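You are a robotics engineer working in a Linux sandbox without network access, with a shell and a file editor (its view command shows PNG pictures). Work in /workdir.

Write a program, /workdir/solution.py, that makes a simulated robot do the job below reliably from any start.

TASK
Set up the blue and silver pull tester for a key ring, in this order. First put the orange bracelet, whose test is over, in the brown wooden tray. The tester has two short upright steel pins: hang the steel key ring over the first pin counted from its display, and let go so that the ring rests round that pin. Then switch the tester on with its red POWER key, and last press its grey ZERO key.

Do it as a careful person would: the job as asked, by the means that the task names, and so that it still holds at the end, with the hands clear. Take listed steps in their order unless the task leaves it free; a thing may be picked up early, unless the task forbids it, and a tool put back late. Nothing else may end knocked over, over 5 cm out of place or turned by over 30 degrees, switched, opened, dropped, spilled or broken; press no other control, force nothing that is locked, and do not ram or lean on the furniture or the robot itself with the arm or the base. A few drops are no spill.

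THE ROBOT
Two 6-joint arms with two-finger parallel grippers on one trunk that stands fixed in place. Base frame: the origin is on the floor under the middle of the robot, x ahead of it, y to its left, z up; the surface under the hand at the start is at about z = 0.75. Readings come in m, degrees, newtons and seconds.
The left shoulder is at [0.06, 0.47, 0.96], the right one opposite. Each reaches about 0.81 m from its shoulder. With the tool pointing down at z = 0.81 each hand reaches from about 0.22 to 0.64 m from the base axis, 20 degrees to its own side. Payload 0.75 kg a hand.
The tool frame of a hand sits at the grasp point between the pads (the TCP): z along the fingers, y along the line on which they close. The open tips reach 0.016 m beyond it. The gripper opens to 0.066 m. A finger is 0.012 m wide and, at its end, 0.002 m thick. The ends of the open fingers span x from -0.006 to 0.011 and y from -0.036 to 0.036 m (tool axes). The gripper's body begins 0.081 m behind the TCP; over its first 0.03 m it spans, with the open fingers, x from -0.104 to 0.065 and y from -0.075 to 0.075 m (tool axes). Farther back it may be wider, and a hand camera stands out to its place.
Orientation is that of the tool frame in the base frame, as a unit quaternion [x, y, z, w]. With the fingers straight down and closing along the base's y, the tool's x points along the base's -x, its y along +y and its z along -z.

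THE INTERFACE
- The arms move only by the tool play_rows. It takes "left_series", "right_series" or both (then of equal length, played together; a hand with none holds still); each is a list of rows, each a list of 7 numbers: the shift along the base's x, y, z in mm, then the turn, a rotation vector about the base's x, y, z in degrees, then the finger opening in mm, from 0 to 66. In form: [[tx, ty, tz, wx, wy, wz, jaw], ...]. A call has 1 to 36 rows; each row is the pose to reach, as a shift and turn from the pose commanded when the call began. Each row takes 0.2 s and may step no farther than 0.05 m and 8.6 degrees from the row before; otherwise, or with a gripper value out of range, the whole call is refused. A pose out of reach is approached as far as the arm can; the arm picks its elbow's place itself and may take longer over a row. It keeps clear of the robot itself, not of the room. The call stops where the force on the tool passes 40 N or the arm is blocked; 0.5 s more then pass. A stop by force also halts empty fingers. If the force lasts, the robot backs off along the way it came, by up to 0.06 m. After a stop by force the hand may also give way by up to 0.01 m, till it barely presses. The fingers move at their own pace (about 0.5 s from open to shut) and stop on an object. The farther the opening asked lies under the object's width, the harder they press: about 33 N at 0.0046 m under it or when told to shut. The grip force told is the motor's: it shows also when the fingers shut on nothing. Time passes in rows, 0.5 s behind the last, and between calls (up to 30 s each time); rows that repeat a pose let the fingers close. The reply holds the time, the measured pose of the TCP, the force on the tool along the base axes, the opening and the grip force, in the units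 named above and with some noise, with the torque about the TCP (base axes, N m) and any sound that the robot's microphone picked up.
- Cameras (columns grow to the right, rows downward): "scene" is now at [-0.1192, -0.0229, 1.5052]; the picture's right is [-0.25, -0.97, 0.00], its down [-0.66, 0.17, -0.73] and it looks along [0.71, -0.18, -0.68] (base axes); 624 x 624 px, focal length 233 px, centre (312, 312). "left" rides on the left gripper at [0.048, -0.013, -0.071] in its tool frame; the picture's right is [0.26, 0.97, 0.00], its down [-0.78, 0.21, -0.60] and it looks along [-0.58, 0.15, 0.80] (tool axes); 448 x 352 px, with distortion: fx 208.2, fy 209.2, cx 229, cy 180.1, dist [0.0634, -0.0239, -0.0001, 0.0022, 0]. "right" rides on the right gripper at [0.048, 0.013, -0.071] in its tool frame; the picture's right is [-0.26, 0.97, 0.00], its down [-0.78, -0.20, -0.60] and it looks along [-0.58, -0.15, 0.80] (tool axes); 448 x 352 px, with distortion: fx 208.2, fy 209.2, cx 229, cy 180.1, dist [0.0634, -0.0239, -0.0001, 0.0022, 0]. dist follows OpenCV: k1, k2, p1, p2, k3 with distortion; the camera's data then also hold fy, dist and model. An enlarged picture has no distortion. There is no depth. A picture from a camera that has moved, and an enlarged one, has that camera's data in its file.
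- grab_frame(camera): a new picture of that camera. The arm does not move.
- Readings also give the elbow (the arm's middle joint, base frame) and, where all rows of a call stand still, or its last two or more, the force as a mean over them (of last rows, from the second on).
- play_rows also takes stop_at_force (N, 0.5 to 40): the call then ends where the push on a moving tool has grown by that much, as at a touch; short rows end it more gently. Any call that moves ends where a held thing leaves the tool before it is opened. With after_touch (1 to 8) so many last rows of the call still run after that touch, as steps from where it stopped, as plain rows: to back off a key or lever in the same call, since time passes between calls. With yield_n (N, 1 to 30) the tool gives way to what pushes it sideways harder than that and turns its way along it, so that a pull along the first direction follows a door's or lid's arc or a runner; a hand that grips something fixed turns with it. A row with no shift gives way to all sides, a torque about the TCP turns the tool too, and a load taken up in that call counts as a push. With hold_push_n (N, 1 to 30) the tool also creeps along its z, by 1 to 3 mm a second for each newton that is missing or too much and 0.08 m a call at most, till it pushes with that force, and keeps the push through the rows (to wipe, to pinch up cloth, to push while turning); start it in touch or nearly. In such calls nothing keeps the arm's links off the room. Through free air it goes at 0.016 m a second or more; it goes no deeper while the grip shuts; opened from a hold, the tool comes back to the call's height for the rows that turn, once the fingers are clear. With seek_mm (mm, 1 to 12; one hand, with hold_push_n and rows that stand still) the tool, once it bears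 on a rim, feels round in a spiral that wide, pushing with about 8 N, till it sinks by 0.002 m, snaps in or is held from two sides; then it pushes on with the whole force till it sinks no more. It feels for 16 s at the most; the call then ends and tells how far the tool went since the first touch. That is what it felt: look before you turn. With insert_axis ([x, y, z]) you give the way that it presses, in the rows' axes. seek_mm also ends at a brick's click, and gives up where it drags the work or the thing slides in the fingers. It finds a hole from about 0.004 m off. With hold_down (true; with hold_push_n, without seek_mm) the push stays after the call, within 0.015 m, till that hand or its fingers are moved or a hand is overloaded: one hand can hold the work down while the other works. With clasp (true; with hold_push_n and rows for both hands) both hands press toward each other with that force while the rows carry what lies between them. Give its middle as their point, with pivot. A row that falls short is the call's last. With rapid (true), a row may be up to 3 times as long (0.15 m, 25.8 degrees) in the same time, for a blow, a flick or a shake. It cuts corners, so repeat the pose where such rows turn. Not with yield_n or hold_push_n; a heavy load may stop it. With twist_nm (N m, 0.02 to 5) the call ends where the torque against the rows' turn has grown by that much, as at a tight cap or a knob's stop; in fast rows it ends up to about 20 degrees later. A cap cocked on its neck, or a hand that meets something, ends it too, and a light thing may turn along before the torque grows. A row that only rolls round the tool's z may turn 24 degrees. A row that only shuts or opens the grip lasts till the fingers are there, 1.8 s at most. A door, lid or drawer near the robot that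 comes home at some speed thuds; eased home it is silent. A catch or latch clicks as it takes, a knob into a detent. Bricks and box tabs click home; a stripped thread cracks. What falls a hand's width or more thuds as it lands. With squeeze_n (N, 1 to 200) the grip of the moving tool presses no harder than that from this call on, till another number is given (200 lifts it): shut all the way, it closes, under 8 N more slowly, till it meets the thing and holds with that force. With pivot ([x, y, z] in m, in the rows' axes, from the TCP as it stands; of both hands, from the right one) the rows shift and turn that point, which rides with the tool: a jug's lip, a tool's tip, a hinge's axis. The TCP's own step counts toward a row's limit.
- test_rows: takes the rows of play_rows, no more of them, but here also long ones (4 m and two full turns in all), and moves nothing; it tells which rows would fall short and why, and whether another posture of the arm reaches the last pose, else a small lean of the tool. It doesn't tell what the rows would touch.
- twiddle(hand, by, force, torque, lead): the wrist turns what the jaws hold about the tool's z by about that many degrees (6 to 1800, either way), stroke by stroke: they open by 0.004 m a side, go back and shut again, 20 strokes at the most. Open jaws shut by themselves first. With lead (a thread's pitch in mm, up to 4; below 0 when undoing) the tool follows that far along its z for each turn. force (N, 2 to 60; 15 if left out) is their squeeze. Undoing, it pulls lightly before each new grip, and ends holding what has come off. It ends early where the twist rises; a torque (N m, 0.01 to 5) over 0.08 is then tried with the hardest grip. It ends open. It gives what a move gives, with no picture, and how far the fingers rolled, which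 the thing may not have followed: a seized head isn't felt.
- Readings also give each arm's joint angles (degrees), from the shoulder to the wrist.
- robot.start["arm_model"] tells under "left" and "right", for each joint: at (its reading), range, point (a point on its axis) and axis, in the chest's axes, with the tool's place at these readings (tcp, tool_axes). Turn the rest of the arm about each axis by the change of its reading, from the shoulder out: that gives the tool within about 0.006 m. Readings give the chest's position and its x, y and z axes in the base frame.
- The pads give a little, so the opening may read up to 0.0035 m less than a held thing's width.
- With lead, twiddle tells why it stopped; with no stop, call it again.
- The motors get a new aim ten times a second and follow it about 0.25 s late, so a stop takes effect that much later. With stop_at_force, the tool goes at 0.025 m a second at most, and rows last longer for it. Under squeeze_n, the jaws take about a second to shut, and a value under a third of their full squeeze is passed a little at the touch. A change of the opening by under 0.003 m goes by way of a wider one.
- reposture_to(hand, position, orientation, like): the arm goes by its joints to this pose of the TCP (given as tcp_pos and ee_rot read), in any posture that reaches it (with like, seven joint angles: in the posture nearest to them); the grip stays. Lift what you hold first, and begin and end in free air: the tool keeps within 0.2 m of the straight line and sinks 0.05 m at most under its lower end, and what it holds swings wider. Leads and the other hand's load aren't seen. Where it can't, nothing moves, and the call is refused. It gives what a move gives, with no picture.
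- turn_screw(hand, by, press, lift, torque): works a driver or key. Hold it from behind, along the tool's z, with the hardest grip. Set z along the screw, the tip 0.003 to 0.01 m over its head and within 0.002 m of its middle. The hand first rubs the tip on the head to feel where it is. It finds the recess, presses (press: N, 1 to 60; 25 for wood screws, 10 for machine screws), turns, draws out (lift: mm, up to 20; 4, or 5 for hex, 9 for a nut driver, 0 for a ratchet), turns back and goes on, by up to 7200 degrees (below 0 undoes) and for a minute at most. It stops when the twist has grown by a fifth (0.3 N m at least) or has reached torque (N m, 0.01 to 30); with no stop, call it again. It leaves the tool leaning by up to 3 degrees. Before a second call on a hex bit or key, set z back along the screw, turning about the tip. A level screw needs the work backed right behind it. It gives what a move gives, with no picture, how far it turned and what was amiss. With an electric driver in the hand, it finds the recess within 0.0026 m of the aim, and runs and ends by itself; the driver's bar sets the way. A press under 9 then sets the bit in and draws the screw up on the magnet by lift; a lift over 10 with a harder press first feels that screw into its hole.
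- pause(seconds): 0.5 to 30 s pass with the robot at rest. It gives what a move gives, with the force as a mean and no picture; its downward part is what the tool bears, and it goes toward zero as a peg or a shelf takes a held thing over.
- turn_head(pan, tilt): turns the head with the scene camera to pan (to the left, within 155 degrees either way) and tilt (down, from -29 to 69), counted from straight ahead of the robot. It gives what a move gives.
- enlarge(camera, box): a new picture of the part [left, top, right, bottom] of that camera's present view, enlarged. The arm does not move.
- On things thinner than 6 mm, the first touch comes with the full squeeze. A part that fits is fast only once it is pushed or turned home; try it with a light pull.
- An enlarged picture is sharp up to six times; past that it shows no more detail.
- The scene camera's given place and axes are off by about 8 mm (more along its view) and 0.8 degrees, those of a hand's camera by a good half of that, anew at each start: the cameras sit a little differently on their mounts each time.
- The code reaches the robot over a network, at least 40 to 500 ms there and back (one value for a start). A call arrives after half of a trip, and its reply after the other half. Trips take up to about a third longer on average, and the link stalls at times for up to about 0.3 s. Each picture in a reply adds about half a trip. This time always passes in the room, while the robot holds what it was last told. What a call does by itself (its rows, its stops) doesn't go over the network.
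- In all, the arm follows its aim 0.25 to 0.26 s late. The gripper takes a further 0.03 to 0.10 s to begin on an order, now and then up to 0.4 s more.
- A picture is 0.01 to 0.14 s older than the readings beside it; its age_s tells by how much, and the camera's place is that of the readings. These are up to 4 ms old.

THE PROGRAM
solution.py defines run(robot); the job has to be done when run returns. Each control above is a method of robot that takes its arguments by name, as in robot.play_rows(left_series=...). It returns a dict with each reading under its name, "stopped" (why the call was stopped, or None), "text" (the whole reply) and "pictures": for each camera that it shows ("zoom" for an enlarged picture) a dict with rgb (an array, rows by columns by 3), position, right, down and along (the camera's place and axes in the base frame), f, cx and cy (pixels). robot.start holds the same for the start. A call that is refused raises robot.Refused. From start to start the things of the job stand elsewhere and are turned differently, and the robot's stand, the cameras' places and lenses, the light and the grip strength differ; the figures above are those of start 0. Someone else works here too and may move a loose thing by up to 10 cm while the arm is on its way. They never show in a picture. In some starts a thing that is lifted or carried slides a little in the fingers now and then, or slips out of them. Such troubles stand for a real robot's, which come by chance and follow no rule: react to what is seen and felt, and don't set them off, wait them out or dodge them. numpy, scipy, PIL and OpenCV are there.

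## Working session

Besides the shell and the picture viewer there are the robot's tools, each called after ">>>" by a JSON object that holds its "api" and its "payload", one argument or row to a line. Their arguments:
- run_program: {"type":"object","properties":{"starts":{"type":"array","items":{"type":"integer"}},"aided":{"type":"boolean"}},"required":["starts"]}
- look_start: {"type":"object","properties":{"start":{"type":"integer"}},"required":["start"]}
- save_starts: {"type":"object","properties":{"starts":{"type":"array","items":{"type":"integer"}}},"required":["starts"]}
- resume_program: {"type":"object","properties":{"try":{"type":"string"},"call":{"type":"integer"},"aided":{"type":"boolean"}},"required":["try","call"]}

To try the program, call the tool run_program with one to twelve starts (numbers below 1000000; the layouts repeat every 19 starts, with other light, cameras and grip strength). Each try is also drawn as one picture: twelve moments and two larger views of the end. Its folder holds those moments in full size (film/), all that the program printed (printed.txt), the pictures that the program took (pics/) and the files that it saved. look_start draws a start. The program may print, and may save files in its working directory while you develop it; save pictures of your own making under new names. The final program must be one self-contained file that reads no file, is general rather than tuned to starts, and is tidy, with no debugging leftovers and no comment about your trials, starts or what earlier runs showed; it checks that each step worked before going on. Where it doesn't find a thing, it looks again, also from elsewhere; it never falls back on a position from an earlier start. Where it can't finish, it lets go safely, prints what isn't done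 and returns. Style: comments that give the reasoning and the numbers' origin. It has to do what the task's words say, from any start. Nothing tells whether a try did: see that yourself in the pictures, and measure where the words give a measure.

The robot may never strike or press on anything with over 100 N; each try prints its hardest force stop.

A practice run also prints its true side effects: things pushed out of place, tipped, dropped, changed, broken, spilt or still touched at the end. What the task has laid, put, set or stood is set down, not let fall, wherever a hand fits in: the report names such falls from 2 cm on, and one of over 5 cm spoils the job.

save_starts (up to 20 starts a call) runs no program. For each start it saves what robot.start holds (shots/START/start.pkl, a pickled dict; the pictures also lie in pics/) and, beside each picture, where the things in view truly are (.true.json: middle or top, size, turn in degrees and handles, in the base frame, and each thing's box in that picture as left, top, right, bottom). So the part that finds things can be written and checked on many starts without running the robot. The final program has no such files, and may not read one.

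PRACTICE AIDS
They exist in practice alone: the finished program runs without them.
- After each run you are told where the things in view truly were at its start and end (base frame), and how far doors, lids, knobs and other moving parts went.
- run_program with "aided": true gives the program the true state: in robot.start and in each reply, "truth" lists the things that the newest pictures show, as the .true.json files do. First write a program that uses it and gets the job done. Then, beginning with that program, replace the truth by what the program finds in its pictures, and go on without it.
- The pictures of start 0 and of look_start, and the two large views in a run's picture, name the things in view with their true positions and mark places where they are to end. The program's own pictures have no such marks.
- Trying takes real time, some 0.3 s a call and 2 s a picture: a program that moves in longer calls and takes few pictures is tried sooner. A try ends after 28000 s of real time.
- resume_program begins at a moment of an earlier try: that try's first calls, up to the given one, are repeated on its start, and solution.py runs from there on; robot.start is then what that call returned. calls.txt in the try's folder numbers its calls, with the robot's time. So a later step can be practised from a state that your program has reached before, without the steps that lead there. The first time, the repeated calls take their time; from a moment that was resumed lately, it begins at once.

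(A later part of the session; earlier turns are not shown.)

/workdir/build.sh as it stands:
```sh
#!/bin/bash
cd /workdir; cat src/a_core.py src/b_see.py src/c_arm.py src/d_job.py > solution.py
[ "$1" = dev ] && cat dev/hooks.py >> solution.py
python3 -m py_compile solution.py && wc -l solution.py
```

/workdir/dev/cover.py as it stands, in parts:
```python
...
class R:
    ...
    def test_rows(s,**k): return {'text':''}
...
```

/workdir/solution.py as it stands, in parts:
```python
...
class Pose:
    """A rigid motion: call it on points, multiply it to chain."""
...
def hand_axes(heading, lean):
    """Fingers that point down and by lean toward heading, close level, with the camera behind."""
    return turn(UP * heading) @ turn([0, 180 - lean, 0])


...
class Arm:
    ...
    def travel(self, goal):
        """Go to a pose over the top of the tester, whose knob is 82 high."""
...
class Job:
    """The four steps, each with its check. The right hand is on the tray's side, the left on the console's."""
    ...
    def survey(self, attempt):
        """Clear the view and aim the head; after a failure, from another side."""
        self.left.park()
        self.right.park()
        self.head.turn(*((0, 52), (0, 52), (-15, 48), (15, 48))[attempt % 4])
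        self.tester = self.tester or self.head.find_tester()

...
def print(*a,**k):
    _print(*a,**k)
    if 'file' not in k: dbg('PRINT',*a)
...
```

>>> {"api": "run_program", "payload": {
  "starts": [22,19],
  "aided": true
}}

```text
start 22: the program ran to its end; ended at 449 s after 865 calls; force stops 0; side effects: none; picture: runs/025_start22/film.png
truly, at the start (base frame, m): orange bracelet middle [0.32, -0.182, 0.759], turned -26.0 degrees; wooden tray top [0.715, -0.28, 0.754], turned -90.0 degrees; large key ring middle [0.234, 0.084, 0.752], turned -8.0 degrees; tester pins top [0.525, 0.08, 0.768], turned -90.0 degrees; tester power key middle [0.501, 0.202, 0.798], slid to -0.0 (shut 0.0, open 0.002); tester zero key middle [0.501, 0.17, 0.798], slid to -0.0 (shut 0.0, open 0.002); counter clear key middle [0.506, -0.164, 0.787], slid to -0.0 (shut 0.0, open 0.002); tester slide middle [0.525, -0.003, 0.789], slid to -0.0 (shut 0.0, open 0.045); counter add key middle [0.506, -0.196, 0.787], slid to -0.0 (shut 0.0, open 0.002); tally counter middle [0.52, -0.18, 0.767], turned -90.0 degrees; fuser plunger middle [0.6, 0.33, 0.886], slid to -0.0 (shut 0.0, open 0.022); black buckle middle [0.528, -0.316, 0.754], turned -20.0 degrees; jig slider middle [0.685, 0.0, 0.783], slid to 0.0 (shut 0.0, open 0.08); blue zip pull middle [0.485, 0.388, 0.754], turned -85.0 degrees; bracelet jig middle [0.685, 0.02, 0.784], turned -90.0 degrees
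truly, at the end (base frame, m): orange bracelet middle [0.32, -0.182, 0.759], turned -26.0 degrees; wooden tray top [0.715, -0.28, 0.754], turned -90.0 degrees; large key ring middle [0.234, 0.084, 0.752], turned -8.0 degrees; tester pins top [0.525, 0.08, 0.768], turned -90.0 degrees; tester power key middle [0.501, 0.202, 0.798], slid to -0.0 (shut 0.0, open 0.002); tester zero key middle [0.501, 0.17, 0.798], slid to -0.0 (shut 0.0, open 0.002); order card middle [0.31, 0.7, 0.75], turned -86.0 degrees; rubber stamp middle [0.5, 0.64, 0.789], turned -80.0 degrees; length of olive paracord middle [0.478, -0.643, 0.752]; length of olive paracord middle [0.466, -0.663, 0.752]; lighter button middle [0.348, -0.786, 0.755], slid to -0.0 (shut 0.0, open 0.004); length of olive paracord middle [0.53, -0.604, 0.752]; yellow lighter middle [0.313, -0.795, 0.756], turned -177.0 degrees; fuser power key middle [0.57, 0.475, 0.792], slid to -0.0 (shut 0.0, open 0.002); ink pad middle [0.43, 0.78, 0.757], turned -90.0 degrees; blue zip pull middle [0.485, 0.388, 0.754], turned -85.0 degrees
truly, parts that move: tester power key slides from 0 (shut) to 2 (open) mm: -0 at the start, -0 to -0 on the way, -0 at the end; tester zero key slides from 0 (shut) to 2 (open) mm: -0 at the start, -0 to -0 on the way, -0 at the end; counter clear key slides from 0 (shut) to 2 (open) mm: -0 at the start, -0 to -0 on the way, -0 at the end; tester slide slides from 0 (shut) to 45 (open) mm: -0 at the start, -0 to -0 on the way, -0 at the end; counter add key slides from 0 (shut) to 2 (open) mm: -0 at the start, -0 to -0 on the way, -0 at the end; fuser plunger slides from 0 (shut) to 22 (open) mm: -0 at the start, -0 to -0 on the way, -0 at the end; jig slider slides from 0 (shut) to 80 (open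) mm: 0 at the start, 0 to 0 on the way, 0 at the end; fuser power key slides from 0 (shut) to 2 (open) mm: -0 at the start, -0 to -0 on the way, -0 at the end
ring 16    -100     -20      60     140     220     300     360
150       X       X       X       X       X       X       X
180       X       X       X       X       X       X       X
210       X -175/39 -175/39 -175/39 -175/39 -175/39 -175/39
260 -130/39 -100/39 -115/39 -115/39 -115/39 -115/39  -85/39
bracelet 42    -430    -340    -250    -160     -70       0      75
160       X       X       X       X       X       X       X
190       X       X       X       X       X       X       X
220       X       X  175/45  175/45  175/45  175/45  175/45
280  130/45  130/45  130/45  115/45  115/45  115/45  115/45
380   85/45   85/45   85/45   85/45   85/45   85/45   85/45

start 19: the program ran to its end; ended at 297 s after 934 calls; force stops 0; side effects: none; picture: runs/025_start19/film.png
truly, at the start (base frame, m): orange bracelet middle [0.328, -0.331, 0.759], turned -5.0 degrees; wooden tray top [0.665, -0.38, 0.754], turned -90.0 degrees; large key ring middle [0.367, 0.013, 0.752], turned 179.0 degrees; tester pins top [0.475, -0.02, 0.768], turned -90.0 degrees; tester power key middle [0.451, 0.102, 0.798], slid to -0.0 (shut 0.0, open 0.002); tester zero key middle [0.451, 0.07, 0.798], slid to -0.0 (shut 0.0, open 0.002); counter clear key middle [0.456, -0.264, 0.787], slid to -0.0 (shut 0.0, open 0.002); counter add key middle [0.456, -0.296, 0.787], slid to -0.0 (shut 0.0, open 0.002); tester slide middle [0.475, -0.103, 0.789], slid to -0.0 (shut 0.0, open 0.045); tally counter middle [0.47, -0.28, 0.767], turned -90.0 degrees; black buckle middle [0.478, -0.416, 0.754], turned -20.0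 degrees; fuser plunger middle [0.55, 0.23, 0.886], slid to -0.0 (shut 0.0, open 0.022); black buckle tongue middle [0.472, -0.432, 0.754], turned -20.0 degrees; jig slider middle [0.635, -0.1, 0.783], slid to 0.0 (shut 0.0, open 0.08); tan zip pull middle [0.59, -0.387, 0.759], turned -96.0 degrees; bracelet jig middle [0.635, -0.08, 0.784], turned -90.0 degrees
truly, at the end (base frame, m): orange bracelet middle [0.328, -0.331, 0.759], turned -5.0 degrees; wooden tray top [0.665, -0.38, 0.754], turned -90.0 degrees; large key ring middle [0.367, 0.013, 0.752], turned 179.0 degrees; tester pins top [0.475, -0.02, 0.768], turned -90.0 degrees; tester power key middle [0.451, 0.102, 0.798], slid to -0.0 (shut 0.0, open 0.002); tester zero key middle [0.451, 0.07, 0.798], slid to -0.0 (shut 0.0, open 0.002); order card middle [0.26, 0.6, 0.75], turned -86.0 degrees; rubber stamp middle [0.45, 0.54, 0.789], turned -80.0 degrees; ink pad middle [0.38, 0.68, 0.757], turned -90.0 degrees; red bead middle [0.636, 0.597, 0.897], turned -90.0 degrees; black buckle tongue middle [0.472, -0.432, 0.754], turned -20.0 degrees; black bead middle [0.627, 0.694, 0.897], turned -90.0 degrees; length of olive paracord middle [0.428, -0.743, 0.752]; black buckle middle [0.478, -0.416, 0.754], turned -20.0 degrees; blotted order slip middle [0.485, 0.7, 0.751], its own corners [[0.451, 0.765, 0.75], [0.444, 0.638, 0.75], [0.52, 0.635, 0.75], [0.526, 0.761, 0.751]], 100% lying open; length of olive paracord middle [0.479, -0.705, 0.752]
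truly, parts that move: tester power key slides from 0 (shut) to 2 (open) mm: -0 at the start, -0 to -0 on the way, -0 at the end; tester zero key slides from 0 (shut) to 2 (open) mm: -0 at the start, -0 to -0 on the way, -0 at the end; counter clear key slides from 0 (shut) to 2 (open) mm: -0 at the start, -0 to -0 on the way, -0 at the end; counter add key slides from 0 (shut) to 2 (open) mm: -0 at the start, -0 to -0 on the way, -0 at the end; tester slide slides from 0 (shut) to 45 (open) mm: -0 at the start, -0 to -0 on the way, -0 at the end; fuser plunger slides from 0 (shut) to 22 (open) mm: -0 at the start, -0 to -0 on the way, -0 at the end; jig slider slides from 0 (shut) to 80 (open) mm: 0 at the start, 0 to 0 on the way, 0 at the end; fuser power key slides from 0 (shut) to 2 (open) mm: -0 at the start, -0 to -0 on the way, -0 at the end
ring 25    -100     -20      60     140     220     300     360
150       X       X       X       X       X       X       X
180       X       X       X       X       X       X       X
210 -160/40 -175/40 -175/40 -175/40 -175/40 -175/40 -175/40
260 -115/40 -115/40 -115/40 -115/40 -115/40 -115/40 -115/40
bracelet 26    -430    -340    -250    -160     -70       0      75
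160       X       X       X       X       X       X       X
190       X       X       X       X       X       X       X
220  160/44  175/44  175/44  175/44  175/44  175/44  175/44
280  115/44  130/44  130/44  115/44  115/44  115/44  115/44
380   85/44   85/44   85/44   85/44   85/44   85/60   85/60
```

```bash
cd /workdir && cat > dev/exp_near.py <<'E'

def _run(robot):
    job=Job(robot); job.survey(0); arm=job.left; arm.jaw=48.
    arm.travel(Pose(hand_axes(-120,15),[300,100,120]))
    for lean in (-15,0,15,30,42,55):
        row=[]
        for h in (-90,-120,-150,-180):
            lo,hi=120,280
            for _ in range(5):
                x=(lo+hi)/2
                plan=arm.plan([Pose(hand_axes(h,lean),[300,70,60]),Pose(hand_axes(h,lean),[x,70,2])],20)
                rows=np.array([arm.row(a) for a,_ in plan[::-1][::len(plan)//30+1][::-1]])
                t=robot.test_rows(left_series=rows.tolist())['text']
                if 'fall short' in t: lo=x; why=t
                else: hi=x
            row.append('%d(q5 %d)'%(hi,plan[-1][0][4]))
        print(lean,row)
    print(why[:600])
E
./build.sh dev; cat dev/exp_near.py >> solution.py
```

```text
1150 solution.py
```

>>> {"api": "run_program", "payload": {
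  "starts": [22],
  "aided": true
}}

```text
start 22: the program ran to its end; ended at 63 s after 127 calls; force stops 0; side effects: none; picture: runs/026_start22/film.png
truly, at the start (base frame, m): orange bracelet middle [0.32, -0.182, 0.759], turned -26.0 degrees; wooden tray top [0.715, -0.28, 0.754], turned -90.0 degrees; large key ring middle [0.234, 0.084, 0.752], turned -8.0 degrees; tester pins top [0.525, 0.08, 0.768], turned -90.0 degrees; tester power key middle [0.501, 0.202, 0.798], slid to -0.0 (shut 0.0, open 0.002); tester zero key middle [0.501, 0.17, 0.798], slid to -0.0 (shut 0.0, open 0.002); counter clear key middle [0.506, -0.164, 0.787], slid to -0.0 (shut 0.0, open 0.002); tester slide middle [0.525, -0.003, 0.789], slid to -0.0 (shut 0.0, open 0.045); counter add key middle [0.506, -0.196, 0.787], slid to -0.0 (shut 0.0, open 0.002); tally counter middle [0.52, -0.18, 0.767], turned -90.0 degrees; fuser plunger middle [0.6, 0.33, 0.886], slid to -0.0 (shut 0.0, open 0.022); black buckle middle [0.528, -0.316, 0.754], turned -20.0 degrees; jig slider middle [0.685, 0.0, 0.783], slid to 0.0 (shut 0.0, open 0.08); blue zip pull middle [0.485, 0.388, 0.754], turned -85.0 degrees; bracelet jig middle [0.685, 0.02, 0.784], turned -90.0 degrees
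truly, at the end (base frame, m): orange bracelet middle [0.32, -0.182, 0.759], turned -26.0 degrees; wooden tray top [0.715, -0.28, 0.754], turned -90.0 degrees; large key ring middle [0.234, 0.084, 0.752], turned -8.0 degrees; tester pins top [0.525, 0.08, 0.768], turned -90.0 degrees; tester power key middle [0.501, 0.202, 0.798], slid to -0.0 (shut 0.0, open 0.002); tester zero key middle [0.501, 0.17, 0.798], slid to -0.0 (shut 0.0, open 0.002); tester slide middle [0.525, -0.003, 0.789], slid to -0.0 (shut 0.0, open 0.045); counter clear key middle [0.506, -0.164, 0.787], slid to -0.0 (shut 0.0, open 0.002); blue zip pull middle [0.485, 0.388, 0.754], turned -85.0 degrees; length of olive paracord middle [0.478, -0.643, 0.752]; length of olive paracord middle [0.466, -0.663, 0.752]; counter add key middle [0.506, -0.196, 0.787], slid to -0.0 (shut 0.0, open 0.002); tally counter middle [0.52, -0.18, 0.767], turned -90.0 degrees; fuser plunger middle [0.6, 0.33, 0.886], slid to -0.0 (shut 0.0, open 0.022); lighter button middle [0.348, -0.786, 0.755], slid to -0.0 (shut 0.0, open 0.004); length of olive paracord middle [0.53, -0.604, 0.752]
truly, parts that move: tester power key slides from 0 (shut) to 2 (open) mm: -0 at the start, -0 to -0 on the way, -0 at the end; tester zero key slides from 0 (shut) to 2 (open) mm: -0 at the start, -0 to -0 on the way, -0 at the end; counter clear key slides from 0 (shut) to 2 (open) mm: -0 at the start, -0 to -0 on the way, -0 at the end; tester slide slides from 0 (shut) to 45 (open) mm: -0 at the start, -0 to -0 on the way, -0 at the end; counter add key slides from 0 (shut) to 2 (open) mm: -0 at the start, -0 to -0 on the way, -0 at the end; fuser plunger slides from 0 (shut) to 22 (open) mm: -0 at the start, -0 to -0 on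 the way, -0 at the end; jig slider slides from 0 (shut) to 80 (open) mm: 0 at the start, 0 to 0 on the way, 0 at the end; fuser power key slides from 0 (shut) to 2 (open) mm: -0 at the start, -0 to -0 on the way, -0 at the end
-15 ['230(q5 67)', '240(q5 61)', '235(q5 52)', '215(q5 40)']
0 ['225(q5 46)', '235(q5 46)', '225(q5 46)', '200(q5 44)']
15 ['230(q5 26)', '225(q5 35)', '210(q5 44)', '185(q5 53)']
30 ['250(q5 16)', '220(q5 32)', '200(q5 49)', '185(q5 65)']
42 ['250(q5 26)', '215(q5 39)', '200(q5 57)', '190(q5 76)']
55 ['255(q5 44)', '215(q5 51)', '200(q5 67)', '190(q5 88)']
left hand would fall short: row 23 (row 23: the arm would meet the robot's body; short by 0.006 m and 0.0 degrees; no clear posture reaches the last pose from here; it does with the tool turned by [0.0, -30.0, 1.0] degrees about the base axes)
```

```bash
cd /workdir && cat build.sh && ./build.sh && wc -l solution.py && sed -n 1,330p solution.py
```

```text
#!/bin/bash
cd /workdir; cat src/a_core.py src/b_see.py src/c_arm.py src/d_job.py > solution.py
[ "$1" = dev ] && cat dev/hooks.py >> solution.py
python3 -m py_compile solution.py && wc -l solution.py
1080 solution.py
1080 solution.py
"""Set up the pull tester: bracelet into the tray, ring over the first pin, POWER, ZERO.

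The ring may miss the pin by 5 mm at most, but the head camera is off by up to 20 mm on the
desk and the hands by several millimetres and degrees. So the tester, which is screwed down and
has crisp edges, serves as the common reference: a model of it is fitted to the pictures, which
corrects the head camera and each arm. Each hand camera is calibrated on its own fingertips.

Lengths are in mm and angles in degrees. Positions are in the base frame with z counted from
the desk. A hand's pose is that of the middle between the ends of its fingers, in the tool's axes.
"""
import contextlib
import dataclasses
import itertools

import cv2
import numpy as np
from scipy import ndimage
from scipy.optimize import least_squares
from scipy.spatial.transform import Rotation

DESK = np.array([0.0, 0.0, 750.0])      # as the job states it; the tester's fit takes up the rest
UP = np.array([0.0, 0.0, 1.0])
BENCH = np.array([450.0, 0.0, 0.0])     # the middle of what the two arms reach
ATTEMPTS = 10                           # at one step; a slip or a moved thing costs one

# The tester as boxes (x, y and z from, to) with their rough colours, measured in pictures. Its
# origin is on the desk under the first pin, x points away from its user, y toward its display.
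WOOD, BLUE = (205, 150, 80), (60, 85, 115)
TESTER_PARTS = {
    "foot": ((-60, 60, -183, 137, 0, 3.7), BLUE),
    "bed": ((-50, 50, -173, 56.5, 3, 17.9), BLUE),
    "deck": ((-50, 50, -173, 56.5, 17.9, 18), (175, 175, 180)),
    "console": ((-50, 50, 56.5, 128.6, 3, 43), BLUE),       # 46 high, but its edges are rounded
    "bezel": ((6, 38, 62, 124, 45.5, 46.2), (45, 45, 45)),
    "display": ((9, 35, 65, 121, 46.2, 46.3), (165, 180, 160)),
    "POWER": ((-32, -16, 97, 121, 46, 50), (190, 50, 50)),
    "ZERO": ((-32, -16, 65, 89, 46, 50), (105, 108, 112)),
}
DECK_Z, PIN_TOP = 18.0, 46.0
# What the hands keep off: the boxes above, the two pins (12 thick, 26 apart) and the slide's knob.
OBSTACLES = np.array([box for box, _ in TESTER_PARTS.values()] + [
    (-6, 6, -7, 7, DECK_Z, PIN_TOP), (-6, 6, -33, -19, DECK_Z, PIN_TOP), (-12, 12, -130, -106, DECK_Z, 82)])

# The fingers' ends are 10 wide and lie 16 beyond the TCP, 4.5 toward the camera. FINGER is the
# outline of one as the hand camera sees it, with y counted outward from its pad.
TIP = np.array([4.5, 0.0, 16.0])
FINGER = np.array([[13.5, 80, -42], [13.5, 20, -42], [5, 1.5, 0], [5, 0, 0], [-5, 0, 0],
                   [-26, 5.4, -60], [-26, 5.4, -86], [-26, 80, -86]])
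# The rest of the hand as boxes: the camera, and the gripper's body as the job gives it.
HAND = [(32, 58, -26, 26, -100, -74), (-108, 60, -75, 75, -130, -97)]
WRIST = 216.0       # from the wrist to the fingertips, by the arm's model
REACH = 720.0       # from the shoulder, as seen from above, with the hand at its greatest lean
# Friction lets each joint trail its command. These are four fifths of the measured trail, so
# that making up for it does not overshoot.
TRAIL = np.array([0.13, 0.9, 0.4, 0.1, 0.25, 0.1])
LIGHTLY = 1.5       # newtons that prove a touch when a thing is set down; the reading's noise is 0.5
BETWEEN_FINGERS = (140, 70, 320, 211)       # that part of a hand camera's picture


class Trouble(Exception):
    """A step did not work; the text says what was seen or felt."""


# ---------------------------------------------------------------------------------- geometry

class Pose:
    """A rigid motion: call it on points, multiply it to chain."""

    def __init__(self, axes, at):
        self.axes, self.at = np.asarray(axes, float), np.asarray(at, float)

    def __call__(self, points):
        return np.asarray(points) @ self.axes.T + self.at

    def __mul__(self, other):
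        return Pose(self.axes @ other.axes, self(other.at))

    def inverse(self):
        return Pose(self.axes.T, -self.at @ self.axes)

    def shifted(self, by):
        return Pose(self.axes, self.at + by)

    def at_height(self, z):
        return Pose(self.axes, [*self.at[:2], z])


def turn(vector):
    return Rotation.from_rotvec(vector, degrees=True).as_matrix()


def turn_between(old, new):
    return Rotation.from_matrix(new @ old.T).as_rotvec(degrees=True)


def bearing(vector):
    return np.degrees(np.arctan2(vector[1], vector[0]))


def wrapped(angle):
    return (angle + 180) % 360 - 180


def apart(a, b):
    """Distance as seen from above."""
    return np.linalg.norm((np.asarray(a) - b)[..., :2], axis=-1)


def hand_axes(heading, lean):
    """Fingers that point down and by lean toward heading, close level, with the camera behind."""
    return turn(UP * heading) @ turn([0, 180 - lean, 0])


def sole(lean):
    """How far the lower corner of a leaning finger's end lies under its middle."""
    return 5 * np.sin(np.radians(lean))


def grid(half_x, half_y, step):
    """Level points round the origin, as rows (x) by columns (y) by 3."""
    x, y = (np.arange(-int(half / step), int(half / step) + 1) * step for half in (half_x, half_y))
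    return np.stack([*np.meshgrid(x, y, indexing="ij"), np.zeros((len(x), len(y)))], -1)


# ---------------------------------------------------------------------------------- pictures

class View:
    """A picture without distortion, and its camera's pose. What is not seen reads as NaN."""

    def __init__(self, picture, pose=None):
        self.rgb = np.array(picture["rgb"], np.float32)
        self.focal = picture["f"]
        self.centre = np.array([picture["cx"], picture["cy"]]) - 0.5
        axes = Rotation.from_matrix(np.c_[picture["right"], picture["down"], picture["along"]])
        self.pose = pose or Pose(axes.as_matrix(), np.array(picture["position"]) * 1000 - DESK)

    def pixels(self, points):
        local = self.pose.inverse()(points)
        return local[..., :2] / np.maximum(local[..., 2:], 1.0) * self.focal + self.centre

    def rays(self, pixels):
        flat = (pixels - self.centre) / self.focal
        return np.concatenate([flat, np.ones_like(flat[..., :1])], -1) @ self.pose.axes.T

    def read(self, pixels):
        return cv2.remap(self.rgb, np.clip(pixels, -9, 9999).astype(np.float32), None,
                         cv2.INTER_LINEAR, borderValue=(np.nan,) * 3)

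    def colours(self, points):
        return self.read(self.pixels(points))

    def blank(self, place, boxes):
        """Take the boxes of a thing at a place out of the picture."""
        for box in boxes:
            corners = self.pixels(place(list(itertools.product(*np.reshape(box, (3, 2))))))
            cv2.fillConvexPoly(self.rgb, cv2.convexHull(np.int32(np.round(corners))), (np.nan,) * 3)
        return self

    def against_wood(self, points):
        """The points' tints less those of the wood in this picture, which cancels its colour cast."""
        red, yellow, light = everywhere = tints(self.rgb[::4, ::4])
        wood = (red + yellow > 0.4) & (light > 4)
        return [tint - (np.median(all_over[wood]) if wood.any() else 0)
                for tint, all_over in zip(tints(self.colours(points)), everywhere)]


def tints(rgb):
    """log(red / green), log(green / blue) and log(green): brightness leaves the first two alone."""
    red, green, blue = np.moveaxis(np.log(rgb + 8), -1, 0)
    return red - green, green - blue, green


def best_match(image, template):
    """How well the template fits at best, and how many rows and columns off the middle."""
    scores = cv2.matchTemplate(np.float32(image), np.float32(template), cv2.TM_CCOEFF_NORMED)
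    best = np.unravel_index(scores.argmax(), scores.shape)
    return scores[best], np.array(best) - np.array(scores.shape) // 2


class Model:
    """A thing made of coloured boxes that stands on the desk, to be fitted to pictures."""

    def __init__(self, parts):
        boxes = np.array([box for box, _ in parts], float)
        self.low, self.high = boxes[:, 0::2], boxes[:, 1::2]
        self.paint = np.array([colour for _, colour in parts] + [WOOD], float)
        points, tangents = [], []
        for low, high in zip(self.low, self.high):
            for axis in np.nonzero(high - low > 9)[0]:
                for sides in ((0, 0, 0), (0, 0, 1), (0, 1, 0), (0, 1, 1)):
                    corner = np.where(np.roll(sides, axis), high, low)
                    for run in np.arange(2.5, (high - low)[axis] - 2, 2.5):
                        points.append(corner + np.eye(3)[axis] * run)
                        tangents.append(np.eye(3)[axis])
        self.points, self.tangents = np.array(points), np.array(tangents)

    def cast(self, place, eye, rays):
        """The colour that each ray meets, and after how many of its lengths."""
        eye, rays = place.inverse()(eye), (rays @ place.axes)[..., None, :] + 1e-12
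        one, two = (self.low - eye) / rays, (self.high - eye) / rays
        enter, leave = np.minimum(one, two).max(-1), np.maximum(one, two).min(-1)
        enter = np.where((enter <= leave) & (enter > 0), enter, np.inf)
        depth = enter.min(-1)
        return self.paint[np.where(np.isfinite(depth), enter.argmin(-1), -1)], depth

    def match(self, view, place, middle, half, search, step):
        """Slide the model's look round its point middle over the view: (score, level shift)."""
        def contrast(rgb):
            red, yellow, light = tints(np.where(np.isnan(rgb), 100, rgb))
            return np.dstack([2 * red, 2 * yellow, light])

        eye, middle = view.pose.at, place(middle)
        look, _ = self.cast(place, eye, grid(half, half, step) + middle - eye)
        seen = view.colours(grid(half + search, half + search, step) + middle)
        score, offset = best_match(contrast(seen), contrast(look))
        return score, np.array([*offset, 0]) * step

    def edges(self, view, place, reach):
        """Seek the visible edges within reach pixels: points, normals, pixels found, how many sought."""
        points = place(self.points)
        pixels = view.pixels(points)
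        along = view.pixels(place(self.points + self.tangents)) - pixels
        normals = along[:, ::-1] * [-1, 1] / (np.linalg.norm(along, axis=1, keepdims=True) + 1e-9)
        casts = [self.cast(place, view.pose.at, view.rays(pixels + normals * side))
                 for side in (-2, -0.3, 0, 0.3, 2)]
        (far_a, _), (near_a, _), (_, depth), (near_b, _), (far_b, _) = casts
        steps = np.arange(-reach - 1.5, reach + 1.6, 0.5)
        across = view.read(pixels[:, None] + normals[:, None] * steps[:, None])
        # An edge is of use if nothing hides it and it parts two colours, each 2 pixels wide.
        use = ((depth > view.pose.inverse()(points)[:, 2] - 0.5) & np.isfinite(across).all((1, 2))
               & (far_a == near_a).all(1) & (far_b == near_b).all(1) & (near_a != near_b).any(1))
        points, pixels, normals, across = points[use], pixels[use], normals[use], across[use]
        expected = (near_b - near_a)[use]
        size = np.linalg.norm(expected, axis=1)
        change, steps = across[:, 4:] - across[:, :-4], steps[2:-2]
        right = np.einsum("nkc,nc->nk", change, expected / size[:, None])
        strength = right - 0.7 * np.sqrt(np.maximum((change ** 2).sum(-1) - right ** 2, 0))
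        peak = (strength * np.exp(-0.5 * (steps / reach) ** 2))[:, 1:-1].argmax(1) + 1
        before, top, after = (strength[np.arange(len(peak)), peak + k] for k in (-1, 0, 1))
        between = 0.25 * (before - after) / np.minimum(before - 2 * top + after, -1e-6)
        found = pixels + normals * (steps[peak] + np.clip(between, -0.5, 0.5))[:, None]
        clear = top > 0.12 * size
        return points[clear], normals[clear], found[clear], len(points)

    def fit(self, view, arrange, spread, reaches):
        """Find the numbers that lay the model's edges on the picture's: (numbers, share that fit).

        arrange(numbers) gives the camera's pose and the model's place; spread tells how far from
        zero each number is likely to be.
        """
        def misses(numbers):
            view.pose, moved = arrange(numbers)
            return ((view.pixels(moved(local)) - found) * normals).sum(1)

        def costs(numbers):
            # Errors run alike along an edge, so all points count as 30, each good to 0.4 pixels.
            miss, scale = misses(numbers), reach / 4
            robust = np.sign(miss) * scale * np.sqrt(np.log1p((miss / scale) ** 2))
            return np.r_[robust * np.sqrt(30 / len(miss)) / 0.4, numbers / spread]

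        numbers = np.zeros(len(spread))
        for reach in reaches:
            view.pose, place = arrange(numbers)
            points, normals, found, sought = self.edges(view, place, reach)
            if len(points) < 60:
                return numbers, 0.0
            local = place.inverse()(points)
            numbers = least_squares(costs, numbers, method="lm", x_scale=spread, max_nfev=150).x
        return numbers, (np.abs(misses(numbers)) < 1).sum() / sought


TESTER = Model(list(TESTER_PARTS.values()))


def top_of(part):
    x0, x1, y0, y1, _, z1 = TESTER_PARTS[part][0]
    return np.array([(x0 + x1) / 2, (y0 + y1) / 2, z1])


def higher_than(z):
    """The tester's boxes that stand out over a surface at this height."""
    return OBSTACLES[OBSTACLES[:, 5] > z + 1]


BROWN = (105, 75, 55)
# The tray is 220 by 200 by 25, less its rounded edges.
TRAY = Model([(box, BROWN) for box in (
    (-110, 110, -99, 99, 3, 4), (-110, -106, -99, 99, 3, 22), (106, 110, -99, 99, 3, 22),
    (-110, 110, -99, -96, 3, 22), (-110, 110, 96, 99, 3, 22))])
TRAY_FLOOR = np.array([105.0, 95.0, 4.0])       # half length, half width, height


@dataclasses.dataclass
class Loop:
    """A ring-shaped thing, known by a band of its shade with none of it gap mm to either side."""

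    name: str
    radius: float
    gap: float
    heights: tuple      # at which its band is looked for
    shade: callable     # from the three tints to how much a point looks like it
    seen: float         # midway between the scores of the thing and of the best of all else
    hold: tuple         # where its centre lies in the hand: ahead of the fingers' middle, and to their left
    clearance: float    # the height at which the fingers pass over it
    widths: tuple       # the least and most that the fingers read when they hold it
    squeeze: float      # newtons
    tilt: tuple = (0, 0, 0)     # of the plane that it lies in, as a rotation vector

    def grasp(self, centre, heading, lean):
        """The hand's pose that holds it level, with the fingers' lowest corners on its support."""
        return Pose(hand_axes(heading, lean), centre - turn(UP * heading) @ [*self.hold, -sole(lean)])

    def find(self, view, near, search):
        """The best place for it within search mm of a point on its support: (score 0..1, centre)."""
        step = max(self.gap / 12, min(search / 150, self.gap / 4))
        pad = int((self.radius + self.gap) / step) + 1
        points = Pose(turn(self.tilt), near)(grid(search + pad * step, search + pad * step, step))
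        # Seen at a slant, only the thing's footprint has its shade at all of its heights.
        shade = np.min([self.shade(*view.against_wood(points + UP * z)) for z in self.heights], 0)
        seen = np.isfinite(shade)
        total, weight = (cv2.GaussianBlur(np.float32(image), (0, 0), 0.2 * self.gap / step)
                         for image in (np.where(seen, shade, 0), seen))
        shade, size = np.where(seen, total / (weight + 1e-6), np.nan), len(points) - 2 * pad
        scores = np.zeros((size, size), np.float32)
        for angle in np.radians(np.arange(0, 360, 15)):
            radii = self.radius + self.gap * np.array([-1, 0, 1])
            corners = np.int32(np.round(np.outer(radii, [np.cos(angle), np.sin(angle)]) / step)) + pad
            inside, band, outside = (shade[i:i + size, j:j + size] for i, j in corners)
            # A hidden stretch counts a little, so that a half-hidden loop is still found.
            scores += np.nan_to_num(np.tanh(2 * (band - np.fmax(inside, outside))), nan=0.2) / 24
```

```bash
cd /workdir && sed -n 330,720p solution.py
```

```text
            scores += np.nan_to_num(np.tanh(2 * (band - np.fmax(inside, outside))), nan=0.2) / 24
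        best = np.unravel_index(scores.argmax(), scores.shape)
        return scores[best], points[best[0] + pad, best[1] + pad]


def orange(red, yellow, light):
    """Against the wood, the bracelet's log(red / green) is 0.4 higher; red things lack its yellow."""
    return np.clip(red / 0.15 - 0.8, 0, 1) * np.clip(yellow / 0.2 + 2.5, 0, 1)


def grey(red, yellow, light):
    """Against the wood, steel's log(red / blue) is 0.9 lower."""
    return np.maximum(-(red + yellow) / 0.4, 0)


def glinting(red, yellow, light):
    """On the steel deck the ring has no colour of its own, but its glints and dark rims make steep slopes."""
    return np.minimum(np.hypot(*np.gradient(light)) / 0.1, 1)


# The bracelet is held by its 10 mm wall, with all the grip there is so that it does not droop. The
# ring is held across its 33 mm by the fingers' lowest corners, gently so that it does not squirt out.
BRACELET = Loop("bracelet", radius=33, gap=17, heights=(5, 15), shade=orange, seen=0.52,
                hold=(-5, -33), clearance=33, widths=(3, 20), squeeze=200)
RING = Loop("ring", radius=14.7, gap=6, heights=(3.3,), shade=grey, seen=0.52,
            hold=(-4, 0), clearance=17, widths=(25, 34), squeeze=14)
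RING_BY_GLINT = dataclasses.replace(RING, heights=(2,), shade=glinting, seen=0.45)


class Head:
    """The head with its camera."""

    def __init__(self, robot):
        self.robot = robot
        self.mount = Pose(np.eye(3), np.zeros(3))       # from the camera's given pose to its true one
        self.whole = None

    def turn(self, pan, tilt):
        self.robot.turn_head(pan=pan, tilt=tilt)
        self.whole = View(self.robot.grab_frame(camera="scene")["pictures"]["scene"])

    def look(self, point, half):
        """An enlarged picture of what lies within about half mm of a point."""
        size = self.whole.rgb.shape[0]
        depth = self.whole.pose.inverse()(point)[2]
        reach = np.clip(half * self.whole.focal / depth, size / 14, size / 2)
        middle = np.clip(self.whole.pixels(point), reach, size - reach)
        box = [int(number) for number in (*(middle - reach), *(middle + reach))]
        view = View(self.robot.enlarge(camera="scene", box=box)["pictures"]["zoom"])
        view.pose = view.pose * self.mount
        return view

    def search(self, model, middle, half, turns):
        """Where on the desk the model's part round its point middle matches best."""
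        view, matches = self.look(BENCH, 520), []
        for axes in turn(np.outer(turns, UP)):
            place = Pose(axes, BENCH - axes @ middle * [1, 1, 0])
            score, shift = model.match(view, place, middle, half, 480, half / 24)
            matches.append((score, place.shifted(shift)))
        return max(matches, key=lambda match: match[0])[1]

    def find_tester(self):
        """The tester's place. Its known size and level stand also correct the camera's pose."""
        def arrange(numbers):
            return (given * Pose(turn(numbers[3:6]), numbers[:3]),
                    place * Pose(turn(UP * numbers[8]), [*numbers[6:8], 0]))

        place = self.search(TESTER, np.array([0, 80, 30]), 85, np.arange(-90, 91, 10))
        view = self.look(place([0, -20, 20]), 190)
        given = view.pose
        numbers, share = TESTER.fit(view, arrange, np.array([8, 8, 12, 0.8, 0.8, 0.8, 25, 25, 6]),
                                    (12, 8, 6, 4, 3, 2, 2))
        if share < 0.6:
            raise Trouble("the tester is not seen")
        camera, tester = arrange(numbers)
        self.mount = self.mount * given.inverse() * camera
        return tester

    def find_tray(self):
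        """The tray's place, and a picture of it."""
        def arrange(numbers):
            return view.pose, place * Pose(turn(UP * numbers[2]), [*numbers[:2], 0])

        place = self.search(TRAY, UP * 10, 150, np.arange(-90, 90, 10))
        view = self.look(place.at, 165)
        numbers, share = TRAY.fit(view, arrange, np.array([15, 15, 6]), (8, 6, 4))      # farther out lies its shadow
        if share < 0.25:
            raise Trouble("the tray is not seen")
        return arrange(numbers)[1], view

    def tray_stays(self, tray):
        """Whether the tray's far left corner, which the right hand does not hide, is where it was."""
        corners = [np.array([x, y, 10]) for x in (-85, 85) for y in (-75, 75)]
        corner = max(corners, key=lambda one: tray(one).sum())
        score, shift = TRAY.match(self.look(tray.at, 200), tray, corner, 60, 30, 2)
        return score > 0.55 and np.linalg.norm(shift) < 14      # the corner scores 0.8


def beyond_rim(tray, point):
    """How far a point lies outside the tray's floor; below zero inside."""
    return (np.abs(tray.inverse()(point)) - TRAY_FLOOR)[:2].max()


def free_spot(view, tray, reached_from):
    """The nearest place on the tray's floor with room for the bracelet, or else the roomiest."""
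    step = 1.5
    points = tray(grid(*TRAY_FLOOR[:2], step) + UP * TRAY_FLOOR[2])
    shades = np.dstack(tints(view.colours(points)))
    smooth = cv2.GaussianBlur(shades, (0, 0), 1.5)
    # The floor's grain and shadows stay within these differences from its middle colour. Cord of a
    # like colour is told by its knots: they make the brightness ripple by 0.24, the grain by 0.01.
    bare = (np.abs(smooth - np.nanmedian(smooth, (0, 1))) < [0.2, 0.25, 0.9]).all(-1)
    bare &= cv2.GaussianBlur(np.abs(shades - smooth)[..., 2], (0, 0), 2) < 0.12
    room = ndimage.distance_transform_edt(np.pad(~ndimage.binary_opening(~bare), 1))[1:-1, 1:-1] * step
    room[apart(points, reached_from) > REACH] = 0
    roomy = points[room >= min(room.max(), 48)]     # the bracelet's longer half is 41
    return roomy[apart(roomy, reached_from).argmin()]


# -------------------------------------------------------------------------------------- arms

class Chain:
    """An arm's kinematics, from the robot's own model of it."""

    def __init__(self, start, side):
        model = start["arm_model"][side]
        chest = Pose(np.transpose(start["chest axes"]), np.array(start["chest position"]) * 1000 - DESK)
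        self.real = np.linalg.norm(model["axis"], axis=1) > 0.5      # one listed joint is a dummy
        self.angles = np.array(model["at"])[self.real]
        self.limits = np.array(model["range"])[self.real].T
        self.points = chest(np.array(model["point"]) * 1000)[self.real]
        self.axes = (np.array(model["axis"]) @ chest.axes.T)[self.real]
        axes = Rotation.from_matrix(np.transpose(model["tool_axes"])).as_matrix()
        self.tip = chest * Pose(axes, np.array(model["tcp"]) * 1000 + axes @ TIP)
        self.shoulder = self.points[1]

    def forward(self, angles):
        """The hand's pose, and its shift and turn for a degree at each joint."""
        link, axes, points = Pose(np.eye(3), np.zeros(3)), [], []
        for axis, point, turned in zip(self.axes, self.points,
                                       turn(self.axes * (angles - self.angles)[:, None])):
            axes.append(link.axes @ axis)
            points.append(link(point))
            link = link * Pose(turned, point - turned @ point)
        pose = link * self.tip
        return pose, np.c_[np.radians(np.cross(axes, pose.at - points)), axes].T

    def solve(self, goal, angles):
        """The joint angles for a pose, by damped Newton steps from the given ones."""
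        for _ in range(25):
            pose, rates = self.forward(angles)
            error = np.r_[goal.at - pose.at, turn_between(pose.axes, goal.axes)]
            if np.abs(error).max() < 0.01:
                break
            step = np.linalg.solve(rates.T @ rates + 0.003 * np.eye(6), rates.T @ error)
            angles = np.clip(angles + step * min(1, 20 / np.abs(step).max()), *self.limits)
        return angles


class Arm:
    """One arm with its gripper and camera. Its poses are true ones, as far as they are known."""

    def __init__(self, robot, side):
        self.robot, self.side = robot, side
        self.chain = Chain(robot.start, side)
        self.inward = -np.sign(self.chain.shoulder[1])      # the way to turn toward the other arm
        self.jaw = 66.0                                     # the opening that the next rows ask for
        self.trail = np.zeros(6)                            # each joint's command minus its reading
        self.sightings = []                                 # joint readings, each with the true pose
        self.offsets = np.zeros(6)                          # each joint's true angle minus its reading
        self.rest = Pose(np.eye(3), np.zeros(3))            # the turn and shift that they don't explain
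        self.take(robot.start)
        self.mount = self.pose.inverse() * View(robot.start["pictures"][side]).pose

    def take(self, reply):
        axes = Rotation.from_quat(reply[self.side + "_ee_rot"]).as_matrix()
        read = Pose(axes, np.array(reply[self.side + "_tcp_pos"]) * 1000 - DESK + axes @ TIP)
        # The pose is read to 0.1 mm, the angles only to 0.1 degrees, which is 1 mm at the hand.
        self.angles = self.chain.solve(read, np.array(reply[self.side + "_joint angles"])[self.chain.real])
        self.width = reply[self.side + "_gripper_width"] * 1000
        self.upward_force = reply[self.side + "_force"][2]
        self.heard = str(reply.get("heard"))

    def pose_at(self, angles):
        bent = self.chain.forward(angles + self.offsets)[0]
        return Pose(self.rest.axes @ bent.axes, bent.at + self.rest.at)

    def angles_for(self, pose, near):
        bent = Pose(self.rest.axes.T @ pose.axes, pose.at - self.rest.at)
        return self.chain.solve(bent, near + self.offsets) - self.offsets

    @property
    def pose(self):
        return self.pose_at(self.angles)

    @property
    def shoulder(self):
        return self.chain.shoulder + self.rest.at

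    @property
    def stretched(self):
        """Whether the elbow is so straight that friction can read as the 40 N that stop a call."""
        return self.angles[2] < 48

    def outward(self, point):
        """The heading from the shoulder to a point."""
        return bearing(point - self.shoulder)

    def lean_for(self, point):
        """The lean that keeps the elbow bent at a point.

        With the wrist over 550 from the shoulder, friction alone reads nearly as much as the 40 N
        that stop a call. Past 42 degrees the camera would come too near the desk.
        """
        beyond = apart(point, self.shoulder) - 540
        return float(np.clip(np.degrees(np.arcsin(np.clip(beyond / WRIST, 0, 1))), 15, 42))

    def lookouts(self):
        """Poses from which the camera looks down on the desk between the robot and the tester."""
        return [Pose(hand_axes(60 * self.inward, -12), [290, y * self.inward, 130]) for y in (-200, -70, -340, -480)]

    def plan(self, goals, step):
        """Joint angles along straight lines through the goals, each with the trail to lead them by.

        A joint that changes direction stands still until its command has crossed twice its
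        trail, which is 20 mm at the hand for the shoulder. So the lead changes sides quickly.
        """
        angles, trail, start, plan = self.angles, self.trail, self.pose, []
        for goal in goals:
            shift, swing = goal.at - start.at, turn_between(start.axes, goal.axes)
            # 4.5 degrees of the 8.6 that a row may turn leave room for the lead to change sides.
            count = int(max(np.linalg.norm(shift) / step, np.linalg.norm(swing) / 4.5)) + 1
            for share in np.arange(1, count + 1) / count:
                on_line = Pose(turn(swing * share) @ start.axes, start.at + shift * share)
                angles, earlier = self.angles_for(on_line, angles), angles
                trail = np.clip(trail + 15 * (angles - earlier), np.minimum(trail, -TRAIL), np.maximum(trail, TRAIL))
                plan.append((angles, trail))
            start = goal
        return plan

    def row(self, angles):
        """The row that commands these joint angles."""
        origin, aim = self.chain.forward(self.angles + self.trail)[0], self.chain.forward(angles)[0]
        return np.r_[aim.at - origin.at, turn_between(origin.axes, aim.axes), self.jaw]

    def manages(self, goals, tester, support, margin):
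        """Whether the hand gets through the goals at ease, clear of all that is higher than support."""
        boxes = [np.mgrid[x0:x1:12j, y0:y1:12j, z0:z1:3j].reshape(3, -1).T for x0, x1, y0, y1, z0, z1 in HAND]
        finger = np.linspace(FINGER[[2, 4]], FINGER[[1, 5]], 9).reshape(-1, 3) + [0, self.jaw / 2, 0]
        hand = np.vstack([*boxes, finger, finger * [1, -1, 1]])
        obstacles = higher_than(support + 4)        # the flat foot may be trodden on
        plan = [angles for angles, _ in self.plan(goals, 20)]
        for angles in plan:
            points = (tester.inverse() * self.pose_at(angles))(hand)[:, None]
            gaps = np.maximum(obstacles[:, 0::2] - points, points - obstacles[:, 1::2]).max(-1)
            # With its elbow or its wrist nearly straight, the arm cannot follow a line.
            if gaps.min() < 4 or min(angles[2] - 25, angles[4] - 15, np.abs(self.chain.limits - angles).min() - 3) < 0:
                return False
        # The robot knows its own body best. Corrections and the lead take the command nearer and lower.
        rows = np.array([self.row(angles) for angles in plan[::len(plan) // 36 + 1]])
        rows[:, :3] -= [margin / 2, 0, margin]
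        return "fall short" not in self.robot.test_rows(**{self.side + "_series": rows.tolist()})["text"]

    def play(self, rows, **options):
        series = [np.r_[np.zeros(6), self.jaw]]
        for row in rows:
            # A row may step 50 mm and 8.6 degrees; a longer one is split.
            step = row - series[-1]
            count = int(max(np.linalg.norm(step[:3]) / 49, np.linalg.norm(step[3:6]) / 8.4)) + 1
            series += list(np.linspace(series[-1], row, count + 1)[1:])
        reply = self.robot.play_rows(**{self.side + "_series": np.array(series[1:]).tolist()}, **options)
        self.take(reply)
        if reply["stopped"]:
            self.trail = np.zeros(6)
            raise Trouble(reply["stopped"])

    def move(self, goal, step=22):
        """One go along a straight line. A call has 36 rows at most, and the last lets the arm settle."""
        for _ in range(4):
            plan, before = self.plan([goal], step), self.angles
            rows = [self.row(angles + trail) for angles, trail in plan[:30]]
            self.play(rows + rows[-1:])
            angles, trail = plan[:30][-1]
            # A joint that stood still has stored the step that it was to make.
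            stood = (np.abs(self.angles - before) < 0.12) & (len(plan) == 1)
            self.trail = np.where(stood, np.clip(trail + angles - self.angles, -2 * TRAIL, 2 * TRAIL),
                                  np.clip(trail, -TRAIL, TRAIL))
            if len(plan) <= 30:
                return

    def settle(self, goal, within):
        """Move, and correct until the readings are within so many mm of the goal, or twice that in height."""
        for _ in range(6):
            self.move(goal, step=15)
            off = np.linalg.norm((self.pose.at - goal.at) * [1, 1, 0.5])
            if off < within and np.linalg.norm(turn_between(self.pose.axes, goal.axes)) < 0.5 * within:
                return
        if off > within + 4:
            raise Trouble(f"the {self.side} hand stays {off:.0f} mm from its aim")

    def travel(self, goal):
        """Go to a pose over the top of the tester, whose knob is 82 high."""
        if self.stretched:
            # Raising the shoulder and bending the elbow one after the other halves that reading.
            for step in ([0, -2, 0, 0, 0, 0], [0, 0, 2.5, 0, 0, 0]):
                self.play([self.row(self.angles + np.multiply(step, count)) for count in range(1, 10)])
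                self.trail = np.sign(step) * TRAIL
        if self.pose.at[2] < 100:
            self.settle(self.pose.at_height(120), 10)
        if goal.at[2] < 100:
            self.move(goal.at_height(120))
        self.move(goal)

    def park(self):
        """Leave the head camera a free view of the desk."""
        aside = Pose(hand_axes(0, 0), self.shoulder + [240, -90 * self.inward, 90])
        if apart(self.pose.at, aside.at) > 40:
            self.travel(aside)

    def push(self, by):
        """Lower the command and correct nothing, so that no joint turns back and the push only grows."""
        self.play([[0, 0, -by, 0, 0, 0, self.jaw]] * 2)

    def touch_down(self, goal, beyond, due=5, proof=3):
        """Sink in short steps until something bears the hand, or it is beyond mm under the goal.

        Gives the height left. Friction reads as 3 to 8 N on the way down, so a touch is known by the
        hand falling behind its steps while the force grows past what it read in free air: by 6 N,
        or by proof N within due mm of the goal, where a touch is expected.
        """
        free_force, behind = 5.0, 0.0
        height = self.pose.at[2] - goal.at[2]
        for _ in range(40):
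            stride = np.clip(height / 2.5, 2, 5)
            if behind or self.stretched:
                self.push(stride)
            else:
                self.move(goal.shifted(UP * (height - stride)))
            sunk = height + goal.at[2] - self.pose.at[2]
            height -= sunk
            behind = behind + stride - sunk if sunk < stride / 2 else 0.0
            if not behind:
                free_force = np.clip(self.upward_force, free_force, 9)
            # Friction alone can hold the hand back by 25 mm.
            if height < -beyond or self.upward_force > free_force + (proof if height < due else 6) or behind > 30:
                break
        # Fingers that slide on a surface under load can set off the 40 N stop, so the touch is
        # eased to 8 N. The arm gives 5 N for each mm at most, so these steps do not lift it off.
        for _ in range(2):
            if self.upward_force > 9.5:
                self.push((8 - self.upward_force) / 5)
        return height

    def grip(self, jaw, **options):
        """Open or shut by 4 mm a row. At their own pace the fingers can flick a light thing away."""
        openings = np.linspace(self.width, jaw, max(int(abs(jaw - self.width) / 4), 1) + 1)[1:]
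        self.jaw = float(jaw)
        self.play([[0, 0, 0, 0, 0, 0, opening] for opening in (*openings, jaw)], **options)

    def finger_mask(self, view, pose):
        mask = np.zeros(view.rgb.shape[:2], np.uint8)
        for side in (1, -1):
            outline = view.pixels(pose((FINGER + [0, self.width / 2, 0]) * [1, side, 1]))
            cv2.fillPoly(mask, [np.int32(np.round(outline * 16))], 255, cv2.LINE_AA, 4)
        return mask

    def picture(self, box):
        reply = self.robot.enlarge(camera=self.side, box=list(box))
        return View(reply["pictures"]["zoom"], self.pose * self.mount)

    def look(self, box=(0, 0, 448, 352)):
        """A picture of the hand camera, with the fingers blanked out."""
        view = self.picture(box)
        view.rgb[ndimage.binary_dilation(self.finger_mask(view, self.pose), iterations=2)] = np.nan
        return view

    def find_mount(self):
        """Shift the camera on its mount until both fingertips are drawn where they are seen.

        Its turn on the mount is under half a degree, which the shift takes up near the fingers.
        """
        view, pose = self.picture((100, 45, 356, 246)), self.pose
        tips = pose([[0, self.width / 2, 0], [0, -self.width / 2, 0]])
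        seen, mount = np.log(cv2.GaussianBlur(view.rgb[..., 0], (0, 0), 0.7) + 40), self.mount

        def misses(place):
            view.pose = pose * Pose(mount.axes, place)
            return (view.pixels(tips) - found).ravel()

        for reach in (55, 4):       # 55 pixels are 15 mm, three times the stated error
            drawn, found, worst = 255 - self.finger_mask(view, pose), [], 1.0
```

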